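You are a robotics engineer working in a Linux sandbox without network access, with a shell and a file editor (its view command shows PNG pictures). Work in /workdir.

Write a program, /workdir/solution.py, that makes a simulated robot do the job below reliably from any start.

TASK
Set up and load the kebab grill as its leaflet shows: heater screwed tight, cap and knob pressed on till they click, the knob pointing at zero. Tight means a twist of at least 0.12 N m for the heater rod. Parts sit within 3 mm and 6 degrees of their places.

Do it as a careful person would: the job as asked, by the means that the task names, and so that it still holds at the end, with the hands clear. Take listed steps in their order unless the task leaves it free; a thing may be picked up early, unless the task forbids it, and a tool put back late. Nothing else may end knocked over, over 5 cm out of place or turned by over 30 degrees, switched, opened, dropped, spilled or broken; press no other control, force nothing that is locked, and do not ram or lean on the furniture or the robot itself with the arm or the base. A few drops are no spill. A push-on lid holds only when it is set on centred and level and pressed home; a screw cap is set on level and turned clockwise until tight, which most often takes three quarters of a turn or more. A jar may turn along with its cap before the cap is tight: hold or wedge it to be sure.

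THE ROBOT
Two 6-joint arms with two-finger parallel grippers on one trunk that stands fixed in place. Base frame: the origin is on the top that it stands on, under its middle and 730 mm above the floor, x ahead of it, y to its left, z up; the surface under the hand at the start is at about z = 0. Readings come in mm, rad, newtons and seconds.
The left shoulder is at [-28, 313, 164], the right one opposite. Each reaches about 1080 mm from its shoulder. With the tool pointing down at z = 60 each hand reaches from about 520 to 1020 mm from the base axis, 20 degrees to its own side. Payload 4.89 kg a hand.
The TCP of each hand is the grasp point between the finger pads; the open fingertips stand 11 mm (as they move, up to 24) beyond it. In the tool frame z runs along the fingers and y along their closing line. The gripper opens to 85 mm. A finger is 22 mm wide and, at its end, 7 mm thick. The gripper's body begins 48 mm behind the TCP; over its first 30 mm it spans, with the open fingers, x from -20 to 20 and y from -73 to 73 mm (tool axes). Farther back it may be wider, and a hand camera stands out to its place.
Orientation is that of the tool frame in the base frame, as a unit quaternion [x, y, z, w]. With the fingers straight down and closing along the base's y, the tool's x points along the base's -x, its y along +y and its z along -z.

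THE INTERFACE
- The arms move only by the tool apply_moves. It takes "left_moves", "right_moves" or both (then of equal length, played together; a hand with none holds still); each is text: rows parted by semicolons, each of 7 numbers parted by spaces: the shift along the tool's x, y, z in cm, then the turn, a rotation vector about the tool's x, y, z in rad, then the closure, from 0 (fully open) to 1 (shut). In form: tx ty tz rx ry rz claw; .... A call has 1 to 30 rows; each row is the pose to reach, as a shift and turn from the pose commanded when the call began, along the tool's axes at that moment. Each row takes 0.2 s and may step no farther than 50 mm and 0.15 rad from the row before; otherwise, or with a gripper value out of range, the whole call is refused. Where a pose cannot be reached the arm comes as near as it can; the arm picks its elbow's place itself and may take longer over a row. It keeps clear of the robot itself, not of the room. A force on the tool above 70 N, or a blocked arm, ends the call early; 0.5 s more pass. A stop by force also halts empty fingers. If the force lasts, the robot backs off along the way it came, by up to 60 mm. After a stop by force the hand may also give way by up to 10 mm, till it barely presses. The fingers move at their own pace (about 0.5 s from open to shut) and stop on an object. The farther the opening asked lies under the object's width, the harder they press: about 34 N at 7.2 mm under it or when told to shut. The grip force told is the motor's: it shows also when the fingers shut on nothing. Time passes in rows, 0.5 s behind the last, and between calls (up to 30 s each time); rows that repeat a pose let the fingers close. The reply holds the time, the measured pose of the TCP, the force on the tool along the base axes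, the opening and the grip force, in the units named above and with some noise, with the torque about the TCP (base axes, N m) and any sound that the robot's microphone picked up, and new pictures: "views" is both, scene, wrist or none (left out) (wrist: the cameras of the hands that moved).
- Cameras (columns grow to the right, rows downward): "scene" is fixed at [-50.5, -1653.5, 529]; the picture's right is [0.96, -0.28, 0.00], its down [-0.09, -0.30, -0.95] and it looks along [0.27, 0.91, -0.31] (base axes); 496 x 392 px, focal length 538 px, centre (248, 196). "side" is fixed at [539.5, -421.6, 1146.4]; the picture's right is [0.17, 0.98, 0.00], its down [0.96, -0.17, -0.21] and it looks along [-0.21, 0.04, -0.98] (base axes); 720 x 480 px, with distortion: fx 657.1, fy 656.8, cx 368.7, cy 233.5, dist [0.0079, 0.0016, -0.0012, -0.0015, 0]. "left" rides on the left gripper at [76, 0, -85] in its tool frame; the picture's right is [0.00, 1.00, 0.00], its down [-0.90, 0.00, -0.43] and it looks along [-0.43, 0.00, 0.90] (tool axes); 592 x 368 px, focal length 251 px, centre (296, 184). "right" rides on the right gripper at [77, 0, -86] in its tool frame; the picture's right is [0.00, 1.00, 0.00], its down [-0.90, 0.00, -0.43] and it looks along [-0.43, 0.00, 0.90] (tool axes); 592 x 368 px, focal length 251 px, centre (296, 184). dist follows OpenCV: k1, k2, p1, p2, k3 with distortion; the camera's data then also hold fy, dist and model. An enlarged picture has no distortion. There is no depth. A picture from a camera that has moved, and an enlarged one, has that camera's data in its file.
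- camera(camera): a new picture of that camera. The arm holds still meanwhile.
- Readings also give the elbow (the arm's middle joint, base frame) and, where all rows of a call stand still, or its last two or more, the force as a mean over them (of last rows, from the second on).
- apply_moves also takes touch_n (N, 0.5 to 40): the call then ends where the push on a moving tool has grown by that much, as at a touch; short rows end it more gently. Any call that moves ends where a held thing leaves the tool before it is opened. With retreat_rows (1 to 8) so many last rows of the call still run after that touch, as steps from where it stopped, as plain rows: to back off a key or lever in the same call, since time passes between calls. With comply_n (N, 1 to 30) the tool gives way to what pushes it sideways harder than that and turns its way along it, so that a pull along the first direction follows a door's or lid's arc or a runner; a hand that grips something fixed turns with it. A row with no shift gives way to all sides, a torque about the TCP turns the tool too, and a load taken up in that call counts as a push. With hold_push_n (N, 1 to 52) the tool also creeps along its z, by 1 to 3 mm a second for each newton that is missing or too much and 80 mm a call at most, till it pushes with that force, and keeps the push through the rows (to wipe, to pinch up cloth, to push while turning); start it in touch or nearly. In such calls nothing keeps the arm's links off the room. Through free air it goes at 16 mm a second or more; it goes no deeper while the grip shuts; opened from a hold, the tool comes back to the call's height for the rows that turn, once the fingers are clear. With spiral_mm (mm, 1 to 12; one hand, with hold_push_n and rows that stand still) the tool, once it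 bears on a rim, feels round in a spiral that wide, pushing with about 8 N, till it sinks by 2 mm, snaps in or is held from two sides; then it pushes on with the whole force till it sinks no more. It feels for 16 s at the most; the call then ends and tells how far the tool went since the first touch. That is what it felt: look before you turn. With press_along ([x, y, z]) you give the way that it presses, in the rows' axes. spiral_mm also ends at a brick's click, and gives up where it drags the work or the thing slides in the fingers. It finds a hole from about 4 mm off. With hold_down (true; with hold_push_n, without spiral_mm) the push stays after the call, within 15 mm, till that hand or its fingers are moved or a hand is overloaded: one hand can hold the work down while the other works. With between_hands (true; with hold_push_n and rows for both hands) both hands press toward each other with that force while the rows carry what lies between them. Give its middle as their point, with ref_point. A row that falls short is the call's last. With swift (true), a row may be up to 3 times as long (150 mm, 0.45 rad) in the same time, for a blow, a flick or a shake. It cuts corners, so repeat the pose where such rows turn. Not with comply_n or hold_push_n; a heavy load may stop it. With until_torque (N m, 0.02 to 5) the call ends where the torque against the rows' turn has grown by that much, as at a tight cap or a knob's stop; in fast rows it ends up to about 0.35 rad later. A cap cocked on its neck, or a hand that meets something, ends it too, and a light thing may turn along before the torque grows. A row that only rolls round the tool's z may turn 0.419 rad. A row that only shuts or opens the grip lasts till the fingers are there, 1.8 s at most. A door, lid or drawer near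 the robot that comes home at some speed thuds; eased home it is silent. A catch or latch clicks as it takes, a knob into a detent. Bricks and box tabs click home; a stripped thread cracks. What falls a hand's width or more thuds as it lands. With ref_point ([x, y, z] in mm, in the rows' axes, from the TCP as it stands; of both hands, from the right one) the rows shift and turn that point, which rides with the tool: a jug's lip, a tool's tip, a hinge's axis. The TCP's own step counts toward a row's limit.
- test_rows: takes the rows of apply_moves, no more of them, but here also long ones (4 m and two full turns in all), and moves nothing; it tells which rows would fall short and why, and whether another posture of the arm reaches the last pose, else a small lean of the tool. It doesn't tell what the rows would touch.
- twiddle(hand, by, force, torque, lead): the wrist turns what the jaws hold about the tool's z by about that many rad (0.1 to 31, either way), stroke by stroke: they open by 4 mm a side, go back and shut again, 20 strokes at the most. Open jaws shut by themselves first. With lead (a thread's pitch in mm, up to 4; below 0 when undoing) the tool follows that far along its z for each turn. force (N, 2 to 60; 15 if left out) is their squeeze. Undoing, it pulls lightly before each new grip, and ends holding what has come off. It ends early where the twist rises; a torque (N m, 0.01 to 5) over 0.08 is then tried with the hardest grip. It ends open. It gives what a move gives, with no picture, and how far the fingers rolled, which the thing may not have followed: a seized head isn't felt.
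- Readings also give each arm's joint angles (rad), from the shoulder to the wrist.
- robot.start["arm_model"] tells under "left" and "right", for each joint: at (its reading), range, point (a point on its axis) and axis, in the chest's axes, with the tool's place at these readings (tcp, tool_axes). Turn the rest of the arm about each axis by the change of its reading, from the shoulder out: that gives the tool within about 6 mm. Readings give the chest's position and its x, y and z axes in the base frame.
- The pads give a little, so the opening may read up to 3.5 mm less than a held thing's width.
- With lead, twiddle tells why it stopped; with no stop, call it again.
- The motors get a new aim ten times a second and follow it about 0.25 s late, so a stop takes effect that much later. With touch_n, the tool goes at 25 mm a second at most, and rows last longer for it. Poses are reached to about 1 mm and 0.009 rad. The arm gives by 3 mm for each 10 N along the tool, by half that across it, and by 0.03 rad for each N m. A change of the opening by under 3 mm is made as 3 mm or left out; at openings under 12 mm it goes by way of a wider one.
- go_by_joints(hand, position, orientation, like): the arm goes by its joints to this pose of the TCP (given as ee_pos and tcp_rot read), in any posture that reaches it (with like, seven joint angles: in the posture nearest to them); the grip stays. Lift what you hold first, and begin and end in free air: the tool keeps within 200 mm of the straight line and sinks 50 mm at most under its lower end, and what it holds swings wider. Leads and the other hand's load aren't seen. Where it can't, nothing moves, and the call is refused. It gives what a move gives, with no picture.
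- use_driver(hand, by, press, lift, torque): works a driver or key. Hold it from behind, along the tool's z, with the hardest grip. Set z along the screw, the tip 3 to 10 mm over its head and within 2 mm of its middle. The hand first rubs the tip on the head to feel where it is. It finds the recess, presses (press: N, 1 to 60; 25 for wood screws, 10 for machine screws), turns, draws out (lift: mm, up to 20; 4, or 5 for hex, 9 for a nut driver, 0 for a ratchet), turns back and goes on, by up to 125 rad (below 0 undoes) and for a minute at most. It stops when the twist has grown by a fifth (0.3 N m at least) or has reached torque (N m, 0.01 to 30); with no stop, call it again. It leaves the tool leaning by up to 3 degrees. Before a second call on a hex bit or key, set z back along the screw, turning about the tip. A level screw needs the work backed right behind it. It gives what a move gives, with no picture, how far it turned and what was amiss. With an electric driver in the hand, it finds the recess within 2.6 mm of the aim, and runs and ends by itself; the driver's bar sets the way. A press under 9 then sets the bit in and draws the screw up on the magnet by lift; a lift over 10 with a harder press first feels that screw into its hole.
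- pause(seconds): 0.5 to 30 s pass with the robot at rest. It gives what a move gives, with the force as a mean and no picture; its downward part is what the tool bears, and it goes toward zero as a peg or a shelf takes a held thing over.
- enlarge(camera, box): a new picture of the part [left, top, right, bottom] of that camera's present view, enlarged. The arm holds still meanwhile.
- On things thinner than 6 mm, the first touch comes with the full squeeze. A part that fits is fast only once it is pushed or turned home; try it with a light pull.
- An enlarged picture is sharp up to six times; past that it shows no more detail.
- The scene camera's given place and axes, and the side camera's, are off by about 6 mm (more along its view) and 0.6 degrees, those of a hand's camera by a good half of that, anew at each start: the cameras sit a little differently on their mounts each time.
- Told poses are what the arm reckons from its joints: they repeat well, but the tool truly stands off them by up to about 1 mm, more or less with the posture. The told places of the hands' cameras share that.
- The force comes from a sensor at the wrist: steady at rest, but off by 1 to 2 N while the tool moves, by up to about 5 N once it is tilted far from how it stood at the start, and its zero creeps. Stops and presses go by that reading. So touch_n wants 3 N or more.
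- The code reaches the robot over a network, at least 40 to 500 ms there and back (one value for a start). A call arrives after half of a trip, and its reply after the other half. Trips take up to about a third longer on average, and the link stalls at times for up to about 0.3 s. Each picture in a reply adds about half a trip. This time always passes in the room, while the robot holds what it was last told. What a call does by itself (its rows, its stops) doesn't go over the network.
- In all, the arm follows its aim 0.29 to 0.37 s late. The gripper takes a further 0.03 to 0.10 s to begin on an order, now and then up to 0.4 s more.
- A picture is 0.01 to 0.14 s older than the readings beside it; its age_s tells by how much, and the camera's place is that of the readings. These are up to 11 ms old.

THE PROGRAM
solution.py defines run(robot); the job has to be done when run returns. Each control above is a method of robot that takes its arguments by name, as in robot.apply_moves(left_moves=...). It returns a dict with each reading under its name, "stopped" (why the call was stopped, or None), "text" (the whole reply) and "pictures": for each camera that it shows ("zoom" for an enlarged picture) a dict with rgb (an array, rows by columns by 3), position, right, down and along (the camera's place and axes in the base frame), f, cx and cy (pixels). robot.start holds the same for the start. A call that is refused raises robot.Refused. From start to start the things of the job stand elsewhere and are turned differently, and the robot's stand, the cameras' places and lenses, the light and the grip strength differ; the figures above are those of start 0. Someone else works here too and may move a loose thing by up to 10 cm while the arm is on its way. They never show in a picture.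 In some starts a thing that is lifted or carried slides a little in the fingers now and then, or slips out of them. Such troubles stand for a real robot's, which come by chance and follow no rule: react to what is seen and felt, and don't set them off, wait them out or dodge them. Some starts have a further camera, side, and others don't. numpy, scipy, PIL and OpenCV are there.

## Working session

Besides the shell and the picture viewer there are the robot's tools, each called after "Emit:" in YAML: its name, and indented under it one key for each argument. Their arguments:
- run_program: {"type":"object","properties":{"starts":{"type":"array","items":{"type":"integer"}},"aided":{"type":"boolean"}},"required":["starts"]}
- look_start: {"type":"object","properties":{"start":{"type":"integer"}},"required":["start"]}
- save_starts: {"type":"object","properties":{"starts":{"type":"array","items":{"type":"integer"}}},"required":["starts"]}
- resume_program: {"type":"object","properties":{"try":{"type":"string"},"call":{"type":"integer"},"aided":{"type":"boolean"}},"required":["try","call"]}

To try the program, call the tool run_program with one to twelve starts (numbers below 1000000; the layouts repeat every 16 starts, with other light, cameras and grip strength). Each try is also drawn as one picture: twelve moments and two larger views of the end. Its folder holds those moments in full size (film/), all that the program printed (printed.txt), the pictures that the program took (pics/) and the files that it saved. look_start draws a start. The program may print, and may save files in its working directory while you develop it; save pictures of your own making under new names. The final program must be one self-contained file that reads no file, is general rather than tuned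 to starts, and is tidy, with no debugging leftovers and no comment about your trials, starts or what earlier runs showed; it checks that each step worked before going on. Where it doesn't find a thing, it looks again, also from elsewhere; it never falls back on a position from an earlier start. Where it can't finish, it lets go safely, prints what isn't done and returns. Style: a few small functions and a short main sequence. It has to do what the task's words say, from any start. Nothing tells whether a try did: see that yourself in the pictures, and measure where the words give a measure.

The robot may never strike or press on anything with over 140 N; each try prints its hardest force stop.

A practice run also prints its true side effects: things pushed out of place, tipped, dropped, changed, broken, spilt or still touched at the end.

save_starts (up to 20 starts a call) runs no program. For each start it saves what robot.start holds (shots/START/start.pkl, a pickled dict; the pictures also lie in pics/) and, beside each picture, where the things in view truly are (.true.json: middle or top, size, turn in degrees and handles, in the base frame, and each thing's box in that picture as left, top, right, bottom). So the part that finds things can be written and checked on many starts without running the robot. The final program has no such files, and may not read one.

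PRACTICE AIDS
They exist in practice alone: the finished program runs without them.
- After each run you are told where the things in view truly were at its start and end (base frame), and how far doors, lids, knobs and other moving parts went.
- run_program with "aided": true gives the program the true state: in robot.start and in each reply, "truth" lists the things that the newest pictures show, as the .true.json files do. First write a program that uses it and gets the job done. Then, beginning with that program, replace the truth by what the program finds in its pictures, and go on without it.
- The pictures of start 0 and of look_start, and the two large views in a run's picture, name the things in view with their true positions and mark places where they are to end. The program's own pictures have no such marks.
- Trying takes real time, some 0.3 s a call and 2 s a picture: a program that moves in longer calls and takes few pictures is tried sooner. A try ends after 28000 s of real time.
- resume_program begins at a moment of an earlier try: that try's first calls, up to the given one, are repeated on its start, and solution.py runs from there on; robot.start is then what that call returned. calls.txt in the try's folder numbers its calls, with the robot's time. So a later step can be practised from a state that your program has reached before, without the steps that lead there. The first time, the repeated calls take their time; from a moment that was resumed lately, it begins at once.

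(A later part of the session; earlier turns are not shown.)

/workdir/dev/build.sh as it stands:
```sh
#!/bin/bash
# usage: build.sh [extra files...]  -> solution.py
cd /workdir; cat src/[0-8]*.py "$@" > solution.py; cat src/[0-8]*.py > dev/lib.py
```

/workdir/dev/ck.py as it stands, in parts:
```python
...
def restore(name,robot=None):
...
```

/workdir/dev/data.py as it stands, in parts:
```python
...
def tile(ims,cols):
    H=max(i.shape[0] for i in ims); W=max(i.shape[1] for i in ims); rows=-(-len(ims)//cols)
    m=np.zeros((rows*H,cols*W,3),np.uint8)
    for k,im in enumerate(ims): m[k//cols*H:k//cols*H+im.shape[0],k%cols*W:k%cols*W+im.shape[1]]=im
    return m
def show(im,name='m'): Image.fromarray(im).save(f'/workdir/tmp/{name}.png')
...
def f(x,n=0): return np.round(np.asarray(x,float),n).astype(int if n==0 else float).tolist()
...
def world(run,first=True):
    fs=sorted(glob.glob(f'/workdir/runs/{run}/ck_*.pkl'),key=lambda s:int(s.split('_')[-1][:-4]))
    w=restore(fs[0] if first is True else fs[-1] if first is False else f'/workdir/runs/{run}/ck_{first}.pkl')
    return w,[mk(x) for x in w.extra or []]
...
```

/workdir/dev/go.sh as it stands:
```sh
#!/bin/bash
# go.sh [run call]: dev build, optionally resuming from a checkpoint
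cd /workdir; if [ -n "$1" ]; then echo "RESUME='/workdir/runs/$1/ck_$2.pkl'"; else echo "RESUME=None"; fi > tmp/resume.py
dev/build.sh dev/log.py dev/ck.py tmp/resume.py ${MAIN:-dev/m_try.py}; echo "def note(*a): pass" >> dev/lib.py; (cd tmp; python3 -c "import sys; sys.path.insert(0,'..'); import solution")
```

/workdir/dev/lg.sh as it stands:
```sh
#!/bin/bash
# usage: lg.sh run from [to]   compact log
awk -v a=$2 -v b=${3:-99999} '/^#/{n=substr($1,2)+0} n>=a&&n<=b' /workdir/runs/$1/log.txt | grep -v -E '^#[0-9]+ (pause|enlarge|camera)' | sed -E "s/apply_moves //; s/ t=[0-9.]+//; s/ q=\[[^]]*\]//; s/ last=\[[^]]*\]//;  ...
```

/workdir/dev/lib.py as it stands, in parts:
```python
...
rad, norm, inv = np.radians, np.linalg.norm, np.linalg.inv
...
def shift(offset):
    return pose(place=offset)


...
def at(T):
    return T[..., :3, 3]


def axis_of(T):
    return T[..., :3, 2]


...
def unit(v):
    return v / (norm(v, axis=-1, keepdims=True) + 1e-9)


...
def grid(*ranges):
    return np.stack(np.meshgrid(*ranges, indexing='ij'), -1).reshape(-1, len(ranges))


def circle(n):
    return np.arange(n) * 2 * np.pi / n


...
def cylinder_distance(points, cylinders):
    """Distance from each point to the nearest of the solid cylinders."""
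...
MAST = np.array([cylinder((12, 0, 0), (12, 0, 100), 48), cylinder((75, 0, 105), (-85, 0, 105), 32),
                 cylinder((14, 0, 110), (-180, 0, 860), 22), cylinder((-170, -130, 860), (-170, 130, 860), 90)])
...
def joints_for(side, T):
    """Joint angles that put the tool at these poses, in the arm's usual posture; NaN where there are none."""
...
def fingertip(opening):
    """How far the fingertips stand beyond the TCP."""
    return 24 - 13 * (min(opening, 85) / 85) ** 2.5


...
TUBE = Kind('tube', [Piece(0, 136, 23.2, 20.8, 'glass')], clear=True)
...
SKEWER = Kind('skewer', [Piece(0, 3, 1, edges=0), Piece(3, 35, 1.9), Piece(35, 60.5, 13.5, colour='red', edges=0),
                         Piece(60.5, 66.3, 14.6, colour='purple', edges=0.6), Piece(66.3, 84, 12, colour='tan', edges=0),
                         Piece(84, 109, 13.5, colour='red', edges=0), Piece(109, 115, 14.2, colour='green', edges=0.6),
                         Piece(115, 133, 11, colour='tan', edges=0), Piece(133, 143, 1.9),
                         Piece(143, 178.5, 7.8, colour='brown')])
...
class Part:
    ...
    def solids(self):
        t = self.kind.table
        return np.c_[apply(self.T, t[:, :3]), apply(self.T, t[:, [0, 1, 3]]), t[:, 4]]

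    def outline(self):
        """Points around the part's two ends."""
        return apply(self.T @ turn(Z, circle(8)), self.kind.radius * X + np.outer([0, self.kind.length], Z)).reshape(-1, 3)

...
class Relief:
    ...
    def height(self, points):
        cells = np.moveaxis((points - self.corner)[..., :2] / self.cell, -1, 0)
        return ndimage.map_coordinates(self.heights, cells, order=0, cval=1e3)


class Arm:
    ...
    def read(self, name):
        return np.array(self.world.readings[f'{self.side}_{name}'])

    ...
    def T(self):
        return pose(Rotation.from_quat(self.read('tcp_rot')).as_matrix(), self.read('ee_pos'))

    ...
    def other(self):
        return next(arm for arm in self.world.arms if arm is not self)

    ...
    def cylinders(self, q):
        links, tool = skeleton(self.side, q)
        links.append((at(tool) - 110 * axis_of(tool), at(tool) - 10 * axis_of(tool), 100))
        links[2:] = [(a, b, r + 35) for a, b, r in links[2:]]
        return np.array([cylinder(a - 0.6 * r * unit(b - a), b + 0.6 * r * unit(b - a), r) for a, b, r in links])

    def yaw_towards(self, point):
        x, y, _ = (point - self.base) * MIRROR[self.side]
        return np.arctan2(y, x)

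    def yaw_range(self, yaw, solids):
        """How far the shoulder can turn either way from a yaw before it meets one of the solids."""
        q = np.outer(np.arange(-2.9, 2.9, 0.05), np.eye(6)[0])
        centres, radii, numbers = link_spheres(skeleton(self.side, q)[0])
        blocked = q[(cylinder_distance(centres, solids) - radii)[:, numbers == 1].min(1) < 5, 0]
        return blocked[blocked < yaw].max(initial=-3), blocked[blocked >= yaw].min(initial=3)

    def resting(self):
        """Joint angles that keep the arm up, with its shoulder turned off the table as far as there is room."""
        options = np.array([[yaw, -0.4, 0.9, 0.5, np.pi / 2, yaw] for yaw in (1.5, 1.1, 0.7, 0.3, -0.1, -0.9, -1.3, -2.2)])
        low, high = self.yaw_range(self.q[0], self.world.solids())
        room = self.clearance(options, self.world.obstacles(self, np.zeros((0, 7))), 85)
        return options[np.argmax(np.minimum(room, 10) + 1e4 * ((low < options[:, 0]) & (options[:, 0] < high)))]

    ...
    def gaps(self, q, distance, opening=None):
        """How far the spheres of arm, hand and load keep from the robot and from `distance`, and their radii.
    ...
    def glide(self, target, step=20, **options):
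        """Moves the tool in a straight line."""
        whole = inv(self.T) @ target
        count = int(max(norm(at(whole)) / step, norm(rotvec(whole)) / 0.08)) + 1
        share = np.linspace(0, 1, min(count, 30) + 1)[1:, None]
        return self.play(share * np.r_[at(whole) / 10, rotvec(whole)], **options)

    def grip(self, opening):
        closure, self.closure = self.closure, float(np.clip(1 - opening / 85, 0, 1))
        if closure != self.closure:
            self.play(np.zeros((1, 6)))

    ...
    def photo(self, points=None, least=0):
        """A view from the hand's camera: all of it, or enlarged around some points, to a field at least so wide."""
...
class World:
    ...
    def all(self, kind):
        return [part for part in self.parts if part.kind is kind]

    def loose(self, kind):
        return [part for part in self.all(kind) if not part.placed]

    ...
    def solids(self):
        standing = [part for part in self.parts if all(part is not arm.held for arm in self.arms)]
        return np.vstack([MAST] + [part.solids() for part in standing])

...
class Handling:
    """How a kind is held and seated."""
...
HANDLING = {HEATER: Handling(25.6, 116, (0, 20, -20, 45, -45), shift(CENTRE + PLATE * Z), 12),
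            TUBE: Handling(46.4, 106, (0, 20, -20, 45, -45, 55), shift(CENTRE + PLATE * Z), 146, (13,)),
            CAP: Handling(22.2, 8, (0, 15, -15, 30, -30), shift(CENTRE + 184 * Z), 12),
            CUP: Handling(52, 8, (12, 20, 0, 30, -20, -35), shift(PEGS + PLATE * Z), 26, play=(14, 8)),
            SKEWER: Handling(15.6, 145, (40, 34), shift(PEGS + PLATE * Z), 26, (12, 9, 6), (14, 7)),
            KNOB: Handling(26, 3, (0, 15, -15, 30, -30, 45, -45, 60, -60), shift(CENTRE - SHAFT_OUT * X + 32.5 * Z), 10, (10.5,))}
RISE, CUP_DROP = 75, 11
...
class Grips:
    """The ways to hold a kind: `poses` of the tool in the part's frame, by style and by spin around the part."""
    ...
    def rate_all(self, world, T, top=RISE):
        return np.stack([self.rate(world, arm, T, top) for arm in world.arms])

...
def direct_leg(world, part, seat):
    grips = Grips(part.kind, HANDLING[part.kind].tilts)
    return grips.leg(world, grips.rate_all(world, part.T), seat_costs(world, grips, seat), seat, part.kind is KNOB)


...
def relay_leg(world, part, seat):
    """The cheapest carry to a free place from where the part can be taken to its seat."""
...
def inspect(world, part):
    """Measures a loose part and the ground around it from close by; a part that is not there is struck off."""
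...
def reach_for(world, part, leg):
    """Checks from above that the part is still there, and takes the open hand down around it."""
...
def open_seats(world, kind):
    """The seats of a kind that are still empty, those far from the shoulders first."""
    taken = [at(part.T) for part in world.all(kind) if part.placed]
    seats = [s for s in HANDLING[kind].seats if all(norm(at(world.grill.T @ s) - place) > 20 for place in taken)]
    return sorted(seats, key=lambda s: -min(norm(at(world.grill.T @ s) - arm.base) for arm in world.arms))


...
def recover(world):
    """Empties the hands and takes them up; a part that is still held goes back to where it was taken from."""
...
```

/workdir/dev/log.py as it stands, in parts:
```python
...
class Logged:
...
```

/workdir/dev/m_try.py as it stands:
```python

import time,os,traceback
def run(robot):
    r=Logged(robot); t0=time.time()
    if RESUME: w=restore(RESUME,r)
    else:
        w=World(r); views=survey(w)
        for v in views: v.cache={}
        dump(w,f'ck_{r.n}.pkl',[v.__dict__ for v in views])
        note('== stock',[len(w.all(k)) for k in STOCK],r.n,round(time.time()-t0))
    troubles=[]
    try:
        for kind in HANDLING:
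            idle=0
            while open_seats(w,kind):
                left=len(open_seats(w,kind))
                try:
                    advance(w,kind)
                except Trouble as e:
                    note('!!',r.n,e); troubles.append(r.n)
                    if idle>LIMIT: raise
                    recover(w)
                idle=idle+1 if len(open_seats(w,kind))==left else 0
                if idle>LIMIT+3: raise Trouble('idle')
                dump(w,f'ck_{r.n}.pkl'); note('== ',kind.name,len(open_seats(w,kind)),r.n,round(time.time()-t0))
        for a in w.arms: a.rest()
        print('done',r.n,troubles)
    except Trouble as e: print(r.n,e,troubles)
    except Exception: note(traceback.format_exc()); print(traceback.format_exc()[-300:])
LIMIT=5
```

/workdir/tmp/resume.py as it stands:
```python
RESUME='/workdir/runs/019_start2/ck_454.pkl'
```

Emit:
resume_program:
  try: "022_start2"
  call: 500

```text
start 2: the program ran to its end; ended at 1266 s after 9 calls; force stops 0; side effects: grill skewer1 broken; picture: runs/023_start2/film.png
truly, at the start (base frame, mm): grill base middle [343.0, -395.0, 38.0], turned -90.0 degrees; drip cup middle [527.0, -42.0, 9.0], turned -68.0 degrees; lamb skewer middle [403.0, -654.0, 15.0], turned -58.0 degrees; drip cup middle [318.0, -211.0, 19.0], turned 171.0 degrees; lamb skewer middle [352.0, -853.0, 15.0], turned 175.0 degrees; drip cup middle [163.0, -201.0, 9.0], turned -67.0 degrees; lamb skewer middle [227.0, -607.0, 29.0], turned 75.0 degrees; drip cup middle [73.0, -84.0, 9.0], turned 143.0 degrees; lamb skewer middle [148.0, -593.0, 15.0], turned -30.0 degrees; drip cup middle [237.0, -82.0, 19.0], turned 90.0 degrees; lamb skewer middle [401.0, -609.0, 15.0], turned -71.0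 degrees; drip cup middle [444.0, 95.0, 9.0], turned 4.0 degrees; lamb skewer middle [153.0, -752.0, 15.0], turned -143.0 degrees; drip cup middle [181.0, 15.0, 14.0], turned 4.0 degrees; lamb skewer middle [163.0, -819.0, 15.0], turned 59.0 degrees; drip cup middle [313.0, -11.0, 19.0], turned 90.0 degrees
truly, at the end (base frame, mm): grill base middle [344.0, -396.0, 38.0], turned -90.0 degrees; drip cup middle [405.0, -465.0, 59.0], turned -44.0 degrees; lamb skewer middle [403.0, -654.0, 15.0], turned -58.0 degrees; drip cup middle [445.0, -368.0, 59.0], turned 138.0 degrees; lamb skewer middle [352.0, -853.0, 15.0], turned 175.0 degrees; drip cup middle [444.0, -425.0, 59.0], turned 116.0 degrees; lamb skewer middle [225.0, -606.0, 29.0], turned 74.0 degrees; drip cup middle [348.0, -464.0, 59.0], turned 41.0 degrees; lamb skewer middle [148.0, -593.0, 15.0], turned -30.0 degrees; drip cup middle [405.0, -328.0, 59.0], turned -2.0 degrees; lamb skewer middle [401.0, -609.0, 15.0], turned -71.0 degrees; drip cup middle [308.0, -424.0, 59.0], turned 51.0 degrees; lamb skewer middle [153.0, -752.0, 15.0], turned -143.0 degrees; drip cup middle [309.0, -368.0, 59.0], turned 171.0 degrees; lamb skewer middle [163.0, -819.0, 15.0], turned 59.0 degrees; drip cup middle [349.0, -327.0, 59.0], turned -48.0 degrees
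```

```bash
cd /workdir && python3 - <<'E'
import sys; sys.path.insert(0,'dev')
from data import *
fs=sorted(glob.glob('runs/023_start2/pics/*.png')); print(fs)
show(tile([np.array(Image.open(x).convert('RGB')) for x in fs[-3:]],2))
E
```

```text
['runs/023_start2/pics/550_zoom.png', 'runs/023_start2/pics/554_zoom.png', 'runs/023_start2/pics/557_zoom.png']
```

View /workdir/tmp/m.png

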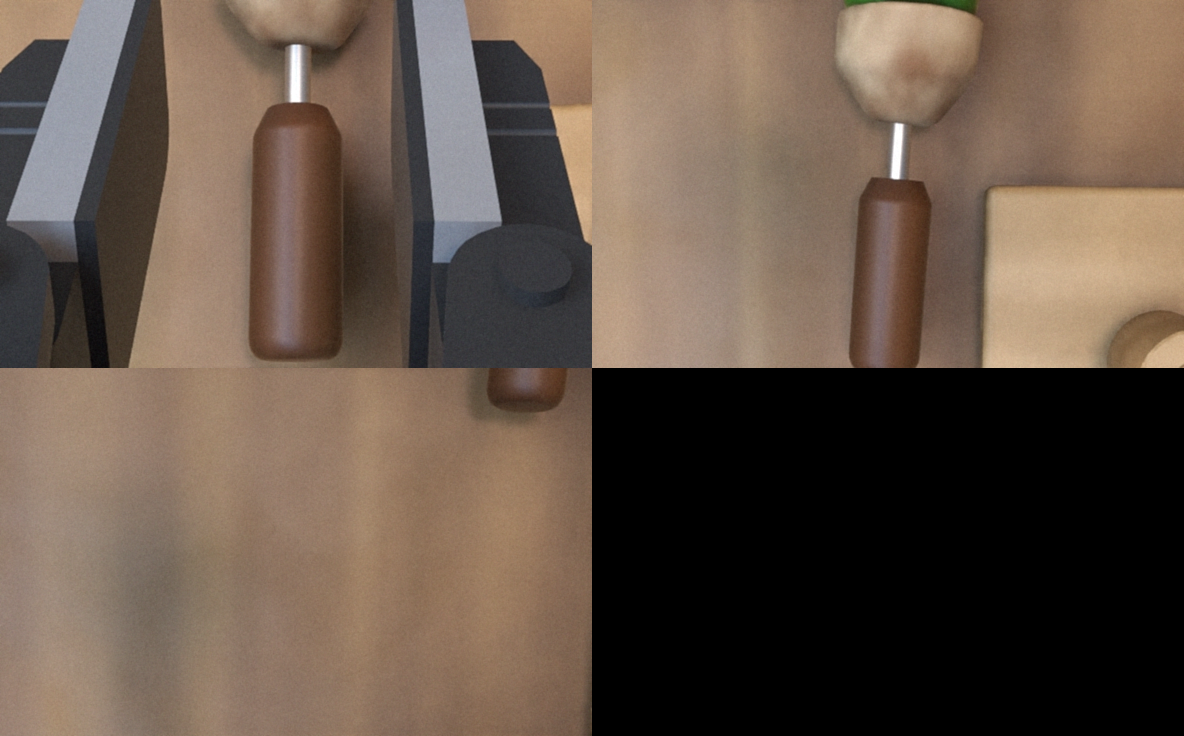

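```bash
cd /workdir && cat > dev/m_x.py <<'E'

def run(robot):
    r=Logged(robot); w=restore(RESUME,r)
    seat=open_seats(w,SKEWER)[0]
    for c,o in (((352,-853,15),14),((227,-607,29),13),((163,-819,15),12.1),((403,-654,15),13.5),((153,-752,15),12.5)):
        part=min(w.loose(SKEWER),key=lambda p:norm(p.middle-c)); part.tries+=1
        try:
            inspect(w,part)
            leg=direct_leg(w,part,w.grill.T@seat)
            if leg.cost==np.inf: leg=relay_leg(w,part,w.grill.T@seat)
            arm=reach_for(w,part,leg)
        except Trouble as e:
            print(e); recover(w); continue
        out=[]
        for k in range(5):
            arm.grip(21); arm.grip(17.5); arm.grip(o); out.append((float(arm.read('opening')),float(arm.read('gripper_force'))))
        arm.grip(leg.opening); arm.glide(shift(60*Z)@arm.T)
        print(o,out)
E
MAIN=dev/m_x.py dev/go.sh 019_start2 454
```

```text
(no output)
```

Emit:
resume_program:
  try: "019_start2"
  call: 454

```text
start 2: the program ran to its end; ended at 1385 s after 111 calls; force stops 0; side effects: none; picture: runs/024_start2/film.png
truly, at the start (base frame, mm): grill base middle [343.0, -395.0, 38.0], turned -90.0 degrees; drip cup middle [527.0, -42.0, 9.0], turned -68.0 degrees; lamb skewer middle [403.0, -654.0, 15.0], turned -58.0 degrees; drip cup middle [318.0, -211.0, 19.0], turned 171.0 degrees; lamb skewer middle [352.0, -853.0, 15.0], turned 175.0 degrees; drip cup middle [163.0, -201.0, 9.0], turned -67.0 degrees; lamb skewer middle [227.0, -607.0, 29.0], turned 75.0 degrees; drip cup middle [73.0, -84.0, 9.0], turned 143.0 degrees; lamb skewer middle [148.0, -593.0, 15.0], turned -30.0 degrees; drip cup middle [237.0, -82.0, 19.0], turned 90.0 degrees; lamb skewer middle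 [401.0, -609.0, 15.0], turned -71.0 degrees; drip cup middle [444.0, 95.0, 9.0], turned 4.0 degrees; lamb skewer middle [153.0, -752.0, 15.0], turned -143.0 degrees; drip cup middle [181.0, 15.0, 14.0], turned 4.0 degrees; lamb skewer middle [163.0, -819.0, 15.0], turned 59.0 degrees; drip cup middle [313.0, -11.0, 19.0], turned 90.0 degrees
truly, at the end (base frame, mm): grill base middle [344.0, -396.0, 38.0], turned -90.0 degrees; drip cup middle [405.0, -465.0, 59.0], turned -44.0 degrees; lamb skewer middle [403.0, -654.0, 15.0], turned -58.0 degrees; drip cup middle [445.0, -368.0, 59.0], turned 138.0 degrees; lamb skewer middle [352.0, -853.0, 15.0], turned 175.0 degrees; drip cup middle [444.0, -425.0, 59.0], turned 116.0 degrees; lamb skewer middle [224.0, -609.0, 28.0], turned 75.0 degrees; drip cup middle [348.0, -464.0, 59.0], turned 41.0 degrees; lamb skewer middle [148.0, -593.0, 15.0], turned -30.0 degrees; drip cup middle [405.0, -328.0, 59.0], turned -2.0 degrees; lamb skewer middle [402.0, -609.0, 15.0], turned -70.0 degrees; drip cup middle [308.0, -424.0, 59.0], turned 51.0 degrees; lamb skewer middle [152.0, -753.0, 15.0], turned -143.0 degrees; drip cup middle [309.0, -368.0, 59.0], turned 171.0 degrees; lamb skewer middle [163.0, -819.0, 15.0], turned 59.0 degrees; drip cup middle [349.0, -327.0, 59.0], turned -48.0 degrees
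14 [(16.0, 11.6), (16.0, 14.3), (16.0, 11.2), (16.0, 12.5), (16.0, 12.5)]
13 [(16.0, 18.0), (16.0, 20.6), (16.0, 18.8), (16.0, 16.6), (15.6, 18.9)]
the fingers met something beside the skewer
no way to move the skewer
12.5 [(15.6, 21.8), (15.6, 20.4), (15.6, 21.3), (15.6, 20.8), (15.6, 21.1)]
```

```bash
cd /workdir && cat > dev/why.py <<'E'
from data import *
def why(w,part,tilts,T=None,top=RISE,arms=None,n=4):
    g=Grips(part.kind,tilts); T=part.T if T is None else T
    for arm in arms or w.arms:
        tools=T@g.poses; rises=np.r_[0,12,np.linspace(30,top,int(top/35)+1)]
        reach=shift(np.outer([fingertip(HANDLING[part.kind].width)-fingertip(o) for o in g.openings],Z))
        q=joints_for(arm.side,shift(np.outer(rises,Z))[:,None,None]@tools@reach[:,None])
        low,high=arm.yaw_range(arm.yaw_towards(w.grill.middle),w.solids())
        down=(tools[...,2,2]<0.1)&(np.abs(tools[...,2,1])<0.55)
        ik=down&(np.abs(np.diff(q,axis=0)).max((0,3))<0.5); yaw=ik&(low<q[0,...,0])&(q[0,...,0]<high)
        print(arm.side,'down',down.sum(),'ik',ik.sum(),'yaw',yaw.sum(),f([low,high],2))
        srcs={'self':lambda p:np.full(p.shape[:-1],1e3),'table':lambda p:p[...,2].copy(),'floor':w.floor.distance,'room':w.room.distance,
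              'other':lambda p:cylinder_distance(p,arm.other.cylinders(arm.other.resting())),'mast':lambda p:cylinder_distance(p,MAST)}
        for i,p in enumerate(w.parts):
            if norm(p.middle-at(T))<500: srcs[f'{p.kind.name}{i}'+('*' if p is part else '')]=(lambda s:lambda x:cylinder_distance(x,s))(p.solids())
        rows=[]
        for s,k in zip(*np.nonzero(yaw)):
            r={name:arm.gaps(q[:,s,k],d,g.openings[s])[0] for name,d in srcs.items()}
            bad={name:(round(float(v.min()),1),int(v.min(0).argmin())) for name,v in r.items() if v.min()<1.5 and (name=='self' or v.min()<r['self'].min())}
            rows.append((min(v.min() for v in r.values()),f(axis_of(tools[s,k]),2),int(s),float(g.openings[s]),bad))
        for r in sorted(rows,key=lambda r:-r[0])[:n]: print('   ',round(r[0],1),*r[1:])
def floormap(w,c,half=200,sc=2):
    g=grid(np.arange(half,-half,-1/sc),np.arange(half,-half,-1/sc)); P=np.c_[g+c[:2],np.zeros(len(g))]; n=2*half*sc
    h=ndimage.map_coordinates(w.ground,((P[:,:2]-w.CORNER)/4).T,order=0).reshape(n,n); r=w.room.height(P).reshape(n,n)
    im=cv2.applyColorMap(np.uint8(np.clip((np.nan_to_num(h)+5)*4,0,255)),cv2.COLORMAP_TURBO)[...,::-1].copy(); im[np.isnan(h)]=60
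    im[r>0]=(im[r>0]*0.5+np.minimum(r[r>0],250)[:,None]*[0.5,0,0.5]).astype(np.uint8)
    for p in w.parts:
        for s in p.solids():
            a,b=[tuple(((half-(x[:2]-c[:2]))*sc)[::-1].astype(int).tolist()) for x in (s[:3],s[3:6])]
            if p.upright: cv2.circle(im,a,int(s[6]*sc),(255,255,255),1)
            else:
                d=unit(np.cross(s[3:6]-s[:3],Z))*s[6]
                cv2.polylines(im,[np.array([((half-(x[:2]-c[:2]))*sc)[::-1] for x in (s[:3]+d,s[3:6]+d,s[3:6]-d,s[:3]-d)]).astype(np.int32)],True,(255,255,255),1)
    return im
def near(w,c): return min(w.parts[1:],key=lambda p:norm((p.middle-np.r_[c,0][:3])[:2]))
E
cat > tmp/a.py <<'E'
import sys; sys.path.insert(0,'/workdir/dev')
from why import *
ims=[]
for run,cs in (('019_start0',[(473,-596)]),('019_start2',[(401,-609),(148,-593)]),('019_start9',[(185,-568),(89,-624)])):
    w,_=world(run,False); print(run,[(f(p.middle),f(axis_of(p.T),2)) for p in w.loose(SKEWER)])
    for c in cs:
        p=near(w,c); print(' part',f(p.middle)); why(w,p,(90,65,-90,-65,45),n=2)
    ims.append(floormap(w,np.array([300,-650]),330,1))
w,_=world('019_start5',False); p=w.all(TUBE)[0]; print(f(p.middle),f(axis_of(p.T),2)); why(w,p,(0,20,-20,45,-45,55),n=3)
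ims.append(floormap(w,p.middle,330,1)); show(tile(ims,2))
E
python3 tmp/a.py
```

```text
019_start0 [([473, -597, 14], [0.56, 0.83, -0.01])]
 part [473, -597, 14]
left down 150 ik 4 yaw 4 [-3.0, 3.0]
    -51.5 [-0.11, -0.79, -0.61] 29 22.6 {'floor': (-13.6, 87), 'room': (-51.5, 24), 'grill0': (-11.7, 56), 'skewer15': (-2.5, 89), 'skewer19*': (1.4, 34)}
    -51.7 [-0.11, -0.79, -0.61] 28 29.6 {'table': (0.1, 34), 'floor': (-13.4, 87), 'room': (-51.7, 24), 'grill0': (-12.4, 56), 'skewer15': (-2.4, 89)}
right down 150 ik 150 yaw 150 [-3.0, 3.0]
    -4.7 [-0.0, -0.01, -1.0] 5 22.6 {'floor': (0.9, 79), 'room': (-2.3, 83), 'skewer14': (-4.7, 27), 'skewer15': (-3.0, 26)}
    -4.7 [-0.0, -0.01, -1.0] 17 22.6 {'floor': (0.9, 55), 'room': (-2.3, 57), 'skewer14': (-4.7, 27), 'skewer15': (-3.0, 26)}
019_start2 [([147, -594, 15], [0.5, 0.86, -0.02]), ([400, -609, 17], [0.94, 0.33, 0.01]), ([372, -536, 16], [0.87, -0.5, 0.01])]
 part [400, -609, 17]
left down 150 ik 0 yaw 0 [-3.0, 3.0]
right down 150 ik 150 yaw 150 [-3.0, 3.0]
    -1.4 [-0.16, 0.47, -0.87] 4 29.6 {'skewer18': (-1.4, 42)}
    -1.4 [-0.16, 0.47, -0.87] 16 29.6 {'skewer18': (-1.4, 60)}
 part [147, -594, 15]
left down 150 ik 78 yaw 78 [-3.0, 3.0]
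    0.1 [-0.36, -0.62, -0.7] 29 22.6 {'floor': (0.1, 42)}
    -0.3 [-0.36, -0.62, -0.7] 27 22.6 {'floor': (-0.3, 60)}
right down 150 ik 42 yaw 42 [-3.0, 3.0]
    -4.4 [-0.61, -0.15, -0.78] 11 22.6 {'floor': (-4.4, 72), 'skewer13*': (1.2, 60), 'skewer19': (-1.3, 30)}
    -6.2 [-0.61, -0.15, -0.78] 10 29.6 {'table': (0.6, 60), 'floor': (-6.2, 72), 'skewer19': (-1.1, 30)}
019_start9 [([186, -569, 15], [-0.65, 0.76, 0.0]), ([90, -624, 14], [-0.44, 0.9, -0.0]), ([387, -635, 15], [-0.99, 0.15, 0.01])]
 part [186, -569, 15]
left down 150 ik 90 yaw 90 [-3.0, 3.0]
    -2.7 [-0.38, -0.33, -0.87] 5 22.6 {'floor': (0.9, 72), 'grill0': (-2.7, 83), 'skewer13*': (0.4, 68)}
    -3.2 [-0.38, -0.33, -0.87] 4 29.6 {'table': (0.6, 68), 'floor': (-0.0, 61), 'grill0': (-3.2, 83)}
right down 150 ik 0 yaw 0 [-3.0, 3.0]
 part [90, -624, 14]
left down 150 ik 54 yaw 54 [-3.0, 3.0]
    -70.3 [-0.22, -0.58, -0.78] 10 29.6 {'table': (0.0, 60), 'floor': (-1.8, 68), 'other': (-70.3, 32), 'mast': (-47.9, 11)}
    -70.3 [-0.22, -0.58, -0.78] 11 22.6 {'floor': (-2.4, 68), 'other': (-70.3, 32), 'mast': (-47.7, 11), 'skewer18*': (1.2, 60)}
right down 150 ik 12 yaw 12 [-3.0, 3.0]
    -32.3 [0.45, 0.22, -0.87] 5 22.6 {'self': (-32.3, 83)}
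    -32.3 [0.45, 0.22, -0.87] 17 22.6 {'self': (-32.3, 57)}
[185, 106, 24] [-0.36, 0.93, -0.01]
left down 35 ik 0 yaw 0 [-3.0, 3.0]
right down 35 ik 31 yaw 31 [-3.0, 3.0]
    -53.9 [0.01, -0.62, -0.79] 5 62.4 {'floor': (-4.3, 60), 'room': (-22.4, 23), 'other': (-53.9, 33)}
    -54.3 [-0.18, -0.69, -0.71] 5 62.4 {'table': (-4.1, 60), 'floor': (-6.4, 72), 'room': (-54.3, 22), 'other': (-32.5, 87), 'tube12*': (-0.3, 60)}
    -58.0 [-0.08, -0.79, -0.61] 3 62.4 {'table': (-4.0, 60), 'floor': (-6.4, 72), 'room': (-58.0, 23), 'other': (-44.9, 33), 'tube12*': (-0.2, 60)}
```

View /workdir/tmp/m.png

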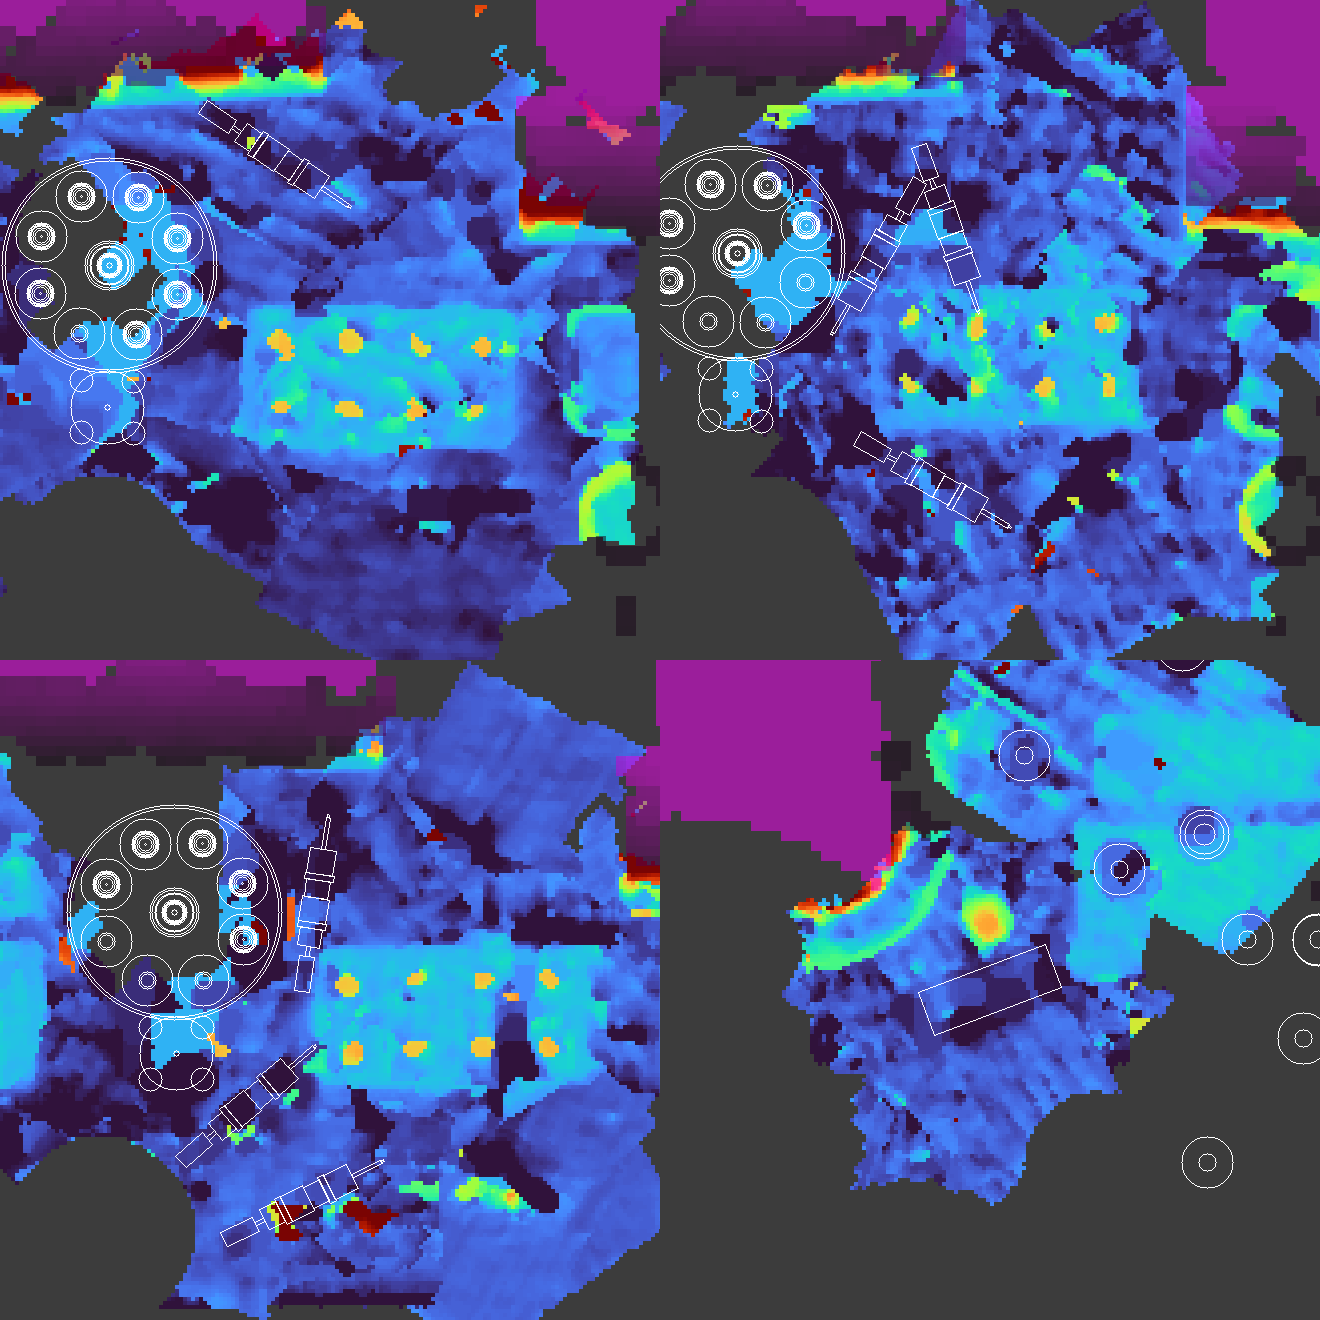

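```bash
cd /workdir && cat > dev/m_x.py <<'E'

def run(robot):
    r=Logged(robot); w=restore(RESUME,r)
    seat=open_seats(w,SKEWER)[0]
    for c,level,o in (((352,-853,15),112,27),((401,-609,15),112,26),((163,-819,15),63,26.5),((403,-654,15),63,25),((153,-752,15),88,25),((148,-593,15),112,24)):
        part=min(w.loose(SKEWER),key=lambda p:norm(p.middle-c)); part.tries+=1
        HANDLING[SKEWER]=Handling(28.5,level-11,(90,),HANDLING[SKEWER].seats,26,(9,6),(12,))
        try:
            inspect(w,part)
            g=Grips(SKEWER,(90,-90,70,-70)); costs=g.rate_all(w,part.T); leg=g.leg(w,costs,costs,part.T,True)
            arm=reach_for(w,part,leg)
        except Trouble as e:
            print(e); recover(w); continue
        out=[]
        for k in range(2):
            for x in (35,31.5,o):
                arm.grip(x); out.append((float(arm.read('opening')),float(arm.read('gripper_force'))))
        T=arm.T; arm.glide(shift(50*Z)@T,10); out.append((float(arm.read('opening')),float(arm.read('gripper_force'))))
        arm.photo(part.outline()+50*Z,200); arm.glide(T,4)
        arm.grip(leg.opening); arm.glide(shift(60*Z)@arm.T)
        print(level,o,out[1:])
E
MAIN=dev/m_x.py dev/go.sh 019_start2 454
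```

```text
(no output)
```

Emit:
resume_program:
  try: "019_start2"
  call: 454

```text
start 2: the program ran to its end; ended at 1359 s after 97 calls; force stops 0; side effects: none; picture: runs/025_start2/film.png
truly, at the start (base frame, mm): grill base middle [343.0, -395.0, 38.0], turned -90.0 degrees; drip cup middle [527.0, -42.0, 9.0], turned -68.0 degrees; lamb skewer middle [403.0, -654.0, 15.0], turned -58.0 degrees; drip cup middle [318.0, -211.0, 19.0], turned 171.0 degrees; lamb skewer middle [352.0, -853.0, 15.0], turned 175.0 degrees; drip cup middle [163.0, -201.0, 9.0], turned -67.0 degrees; lamb skewer middle [227.0, -607.0, 29.0], turned 75.0 degrees; drip cup middle [73.0, -84.0, 9.0], turned 143.0 degrees; lamb skewer middle [148.0, -593.0, 15.0], turned -30.0 degrees; drip cup middle [237.0, -82.0, 19.0], turned 90.0 degrees; lamb skewer middle [401.0, -609.0, 15.0], turned -71.0 degrees; drip cup middle [444.0, 95.0, 9.0], turned 4.0 degrees; lamb skewer middle [153.0, -752.0, 15.0], turned -143.0 degrees; drip cup middle [181.0, 15.0, 14.0], turned 4.0 degrees; lamb skewer middle [163.0, -819.0, 15.0], turned 59.0 degrees; drip cup middle [313.0, -11.0, 19.0], turned 90.0 degrees
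truly, at the end (base frame, mm): grill base middle [344.0, -396.0, 38.0], turned -90.0 degrees; drip cup middle [405.0, -465.0, 59.0], turned -44.0 degrees; lamb skewer middle [403.0, -654.0, 15.0], turned -58.0 degrees; drip cup middle [445.0, -368.0, 59.0], turned 138.0 degrees; lamb skewer middle [352.0, -853.0, 15.0], turned 175.0 degrees; drip cup middle [444.0, -425.0, 59.0], turned 116.0 degrees; lamb skewer middle [227.0, -607.0, 29.0], turned 75.0 degrees; drip cup middle [348.0, -464.0, 59.0], turned 41.0 degrees; lamb skewer middle [148.0, -593.0, 15.0], turned -30.0 degrees; drip cup middle [405.0, -328.0, 59.0], turned -2.0 degrees; lamb skewer middle [401.0, -609.0, 15.0], turned -71.0 degrees; drip cup middle [308.0, -424.0, 59.0], turned 51.0 degrees; lamb skewer middle [154.0, -752.0, 15.0], turned -142.0 degrees; drip cup middle [309.0, -368.0, 59.0], turned 171.0 degrees; lamb skewer middle [163.0, -820.0, 15.0], turned 58.0 degrees; drip cup middle [349.0, -327.0, 59.0], turned -48.0 degrees
112 27 [(31.2, 0.0), (29.3, 13.5), (35.1, 0.1), (31.2, 0.0), (29.3, 11.2), (29.3, 11.1)]
the skewer is out of reach
63 26.5 [(31.9, 0.1), (28.3, 9.6), (34.8, 0.1), (31.9, 0.0), (28.3, 11.1), (28.3, 11.4)]
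the skewer is out of reach
88 25 [(31.9, 0.1), (28.3, 21.9), (35.1, 0.0), (31.2, 0.0), (28.3, 17.6), (28.3, 17.6)]
the skewer is out of reach
```

```bash
cd /workdir && W=260 dev/lg.sh 019_start2 523 527; W=260 dev/lg.sh 019_start2 703 707; W=200 dev/lg.sh 019_start0 561 570; W=200 dev/lg.sh 019_start0 657 666;  W=200 dev/lg.sh 019_start2 793 812; grep -h '!!' runs/019_start{2,9}/log.txt | grep -v 'no way'; python3 - <<'E'
import sys; sys.path.insert(0,'dev')
from data import *
def P(run,lo,hi): return [x for x in sorted(glob.glob(f'runs/{run}/pics/*.png')) if lo<=int(x.split('/')[-1].split('_')[0])<=hi]
fs=P('019_start2',522,526)+P('019_start0',559,569)+P('019_start2',797,800)+P('019_start2',473,482); print(fs)
show(tile([np.array(Image.open(x).convert('RGB')) for x in fs[:6]],2))
E
```

```text
#523 left  rows=4 p=[188.2,-524.9,104.8] F=[1.2,-3.7,-1.2] M=[0.25,0.1,-0.33] o=30.0 g=0.1
check skewer 0.35 [0.29,0.27,0.0]
#526 left {'touch_n': 6} rows=11 p=[187.0,-524.7,51.0] F=[1.3,-3.5,-0.6] M=[0.29,0.1,-0.33] o=30.0 g=0.1
#527 left {'touch_n': 4} rows=11 p=[187.3,-523.9,41.1] F=[1.1,-3.6,-0.9] M=[0.25,0.07,-0.32] o=30.0 g=0.0 | left hand out of reach,approached as far as the arm can: row 7 (row 7: the arm would meet the robot's body; short by 4.0 mm and 0.0 rad)
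!! 527 the fingers met something beside the skewer
#703 left  rows=4 p=[188.7,-524.9,107.2] F=[0.9,-3.7,-0.9] M=[0.25,0.04,-0.35] o=30.0 g=0.0
check skewer 0.34 [-0.24,-0.27,-0.0]
#706 left {'touch_n': 6} rows=12 p=[187.9,-523.2,52.8] F=[0.9,-3.2,-0.9] M=[0.19,0.06,-0.29] o=30.0 g=0.1
#707 left {'touch_n': 4} rows=11 p=[187.5,-523.9,41.6] F=[1.1,-3.3,-0.6] M=[0.26,0.05,-0.34] o=30.0 g=0.2 | left hand out of reach,approached as far as the arm can: row 8 (row 8: the arm would meet the robot's body; short by 4.0 mm and 0.0 rad)
!! 707 the fingers met something beside the skewer
#561 right  rows=1 p=[229.2,-627.6,49.9] F=[-0.1,1.0,-0.6] M=[-0.12,0.01,0.08] o=15.6 g=33.7
#562 right  rows=3 p=[229.3,-627.5,64.7] F=[-0.2,0.4,-2.5] M=[-0.13,0.06,0.07] o=15.6 g=33.6
#563 right  rows=4 p=[229.3,-627.9,124.6] F=[-0.4,-0.2,-2.2] M=[-0.04,0.01,0.01] o=15.6 g=34.0
#564 right  rows=21 p=[382.4,-482.2,318.4] F=[-0.6,-0.5,-2.4] M=[-0.1,-0.1,0.11] o=15.6 g=33.6
#565 right  rows=4 p=[382.8,-482.7,268.3] F=[-0.7,-0.2,-1.9] M=[-0.08,-0.1,0.14] o=15.6 g=34.2
  hand 0.23 [1.87,-0.86,-1.68] [0.16,0.99,-0.03]
  hand 0.25 [2.13,-0.96,-4.23] [0.2,0.75,-0.15]
line_up skewer grill 0.05 [-2.88,1.59,0.0]
again: the skewer or its seat does not show
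#568 right  rows=1 p=[382.8,-482.7,268.3] F=[-0.8,-0.4,-2.5] M=[-0.1,-0.14,0.15] o=15.6 g=33.9
  hand 0.24 [1.94,-0.92,-1.74] [0.19,1.03,-0.03]
  hand 0.26 [2.19,-0.98,-4.28] [0.21,0.84,-0.15]
line_up skewer grill 0.04 [-2.59,1.63,0.0]
again: the skewer or its seat does not show
check skewer 0.34 [0.69,0.66,0.0]
#658 right {'touch_n': 6} rows=12 p=[170.7,-633.2,53.5] F=[-0.5,1.2,0.0] M=[-0.21,-0.07,-0.03] o=22.1 g=0.0
#659 right {'touch_n': 4} rows=10 p=[170.4,-633.5,34.1] F=[0.1,0.5,-0.1] M=[-0.1,-0.02,0.03] o=22.1 g=0.0
#660 right  rows=1 p=[170.5,-633.6,34.1] F=[0.5,1.0,0.5] M=[-0.2,0.01,0.02] o=15.6 g=28.5
#661 right  rows=4 p=[170.6,-632.9,49.0] F=[-0.9,1.0,-1.7] M=[-0.15,-0.16,-0.07] o=15.6 g=28.9
#662 right  rows=4 p=[170.1,-634.3,108.8] F=[-0.7,1.2,-0.8] M=[-0.26,-0.14,-0.08] o=16.1 g=27.9
#663 right  rows=10 p=[301.8,-642.5,127.1] F=[0.2,0.8,-1.2] M=[-0.14,-0.02,0.06] o=15.6 g=27.6
#664 right  rows=8 p=[260.5,-593.1,205.2] F=[0.4,-0.1,-1.1] M=[-0.02,0.0,-0.01] o=15.6 g=27.9
#665 right  rows=9 p=[405.9,-505.4,305.0] F=[-4.3,-3.7,-3.2] M=[-0.65,0.36,0.48] o=17.3 g=31.5
#666 right  rows=19 p=[396.8,-323.1,274.8] F=[-0.1,0.9,-0.7] M=[-0.14,-0.03,0.04] o=5.3 g=0.1 | heard: thud / stopped in row 8 (right hand): the held thing left the tool; the commanded pose is now the
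!! 666 the right arm was held up: stopped in row 8 (right hand): the held thing left the tool; the commanded pose is now the measured one
#793 right  rows=1 p=[401.2,-75.1,36.1] F=[0.2,1.3,3.9] M=[-0.11,0.08,-0.08] o=13.7 g=32.3
#794 right  rows=4 p=[400.9,-75.2,50.8] F=[0.6,1.1,-0.4] M=[-0.02,0.06,-0.05] o=13.7 g=32.9
#795 right  rows=5 p=[401.5,-74.4,111.1] F=[0.9,1.2,-0.2] M=[0.02,0.12,-0.1] o=13.7 g=32.7
#796 right  rows=27 p=[345.5,-311.6,269.2] F=[1.1,0.5,0.3] M=[0.02,0.15,-0.08] o=13.7 g=32.8
  hand 0.21 [-3.32,0.24,1.77] [0.23,-1.25,-0.03]
  hand 0.23 [-2.85,-0.46,3.04] [0.34,-0.23,-0.17]
line_up skewer grill 0.3 [1.57,-1.95,0.0]
#799 right {'touch_n': 8} rows=3 p=[345.1,-312.9,253.4] F=[0.2,0.9,0.6] M=[-0.03,0.05,0.02] o=13.7 g=32.8
#800 right {'touch_n': 8} rows=1 p=[345.3,-313.3,254.2] F=[-0.1,0.7,0.0] M=[-0.06,-0.02,0.03] o=13.7 g=32.5
#801 right {'touch_n': 8} rows=1 p=[345.2,-313.1,253.1] F=[-0.2,0.9,0.6] M=[-0.04,-0.03,0.05] o=13.7 g=32.6
  hand 0.19 [0.36,0.67,-0.14] [-0.16,0.13,0.04]
  hand 0.21 [1.54,0.35,0.1] [-0.06,1.36,0.2]
line_up skewer grill 0.27 [-0.36,-0.43,0.0]
#804 right {'touch_n': 8} rows=1 p=[343.9,-313.4,253.9] F=[0.1,0.8,-0.1] M=[-0.08,0.02,0.0] o=13.7 g=32.5
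#805 right {'touch_n': 8} rows=1 p=[344.9,-314.0,253.4] F=[0.1,1.1,0.1] M=[-0.09,0.02,0.0] o=13.7 g=32.4
#806 right {'touch_n': 8} rows=1 p=[344.2,-313.4,254.0] F=[0.9,1.3,0.2] M=[-0.12,0.12,-0.05] o=13.7 g=32.5
#807 right {'touch_n': 3} rows=23 p=[344.0,-313.7,246.1] F=[0.0,0.7,1.7] M=[-0.05,0.04,0.0] o=13.7 g=32.6 | stopped in row 6 (right hand): the force on the tool changed by as much as was asked; the co
depth [-0.42,-0.06,25.4]
again: the skewer does not go down
#808 right  rows=4 p=[343.9,-313.7,268.8] F=[0.4,0.2,-0.1] M=[0.01,0.07,-0.01] o=13.7 g=32.6
  hand 0.19 [0.1,0.63,-0.19] [-0.17,0.13,0.04]
  hand 0.21 [0.55,-1.88,0.92] [0.38,1.27,-0.22]
line_up skewer grill 0.27 [0.19,0.49,0.0]
#811 right {'touch_n': 8} rows=3 p=[344.2,-313.7,253.7] F=[0.2,1.1,-0.1] M=[-0.09,0.04,0.0] o=13.7 g=33.2
#812 right {'touch_n': 8} rows=1 p=[344.6,-312.9,253.5] F=[0.6,1.4,-0.2] M=[-0.14,0.07,-0.04] o=13.7 g=32.4
!! 417 the cup is not in the hand
!! 527 the fingers met something beside the skewer
!! 707 the fingers met something beside the skewer
!! 772 the fingers met something beside the skewer
!! 718 the right arm was held up: None
['runs/019_start0/pics/559_zoom.png', 'runs/019_start0/pics/565_zoom.png', 'runs/019_start0/pics/568_zoom.png', 'runs/019_start2/pics/798_zoom.png', 'runs/019_start2/pics/473_zoom.png', 'runs/019_start2/pics/476_zoom.png', 'runs/019_start2/pics/480_zoom.png']
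```

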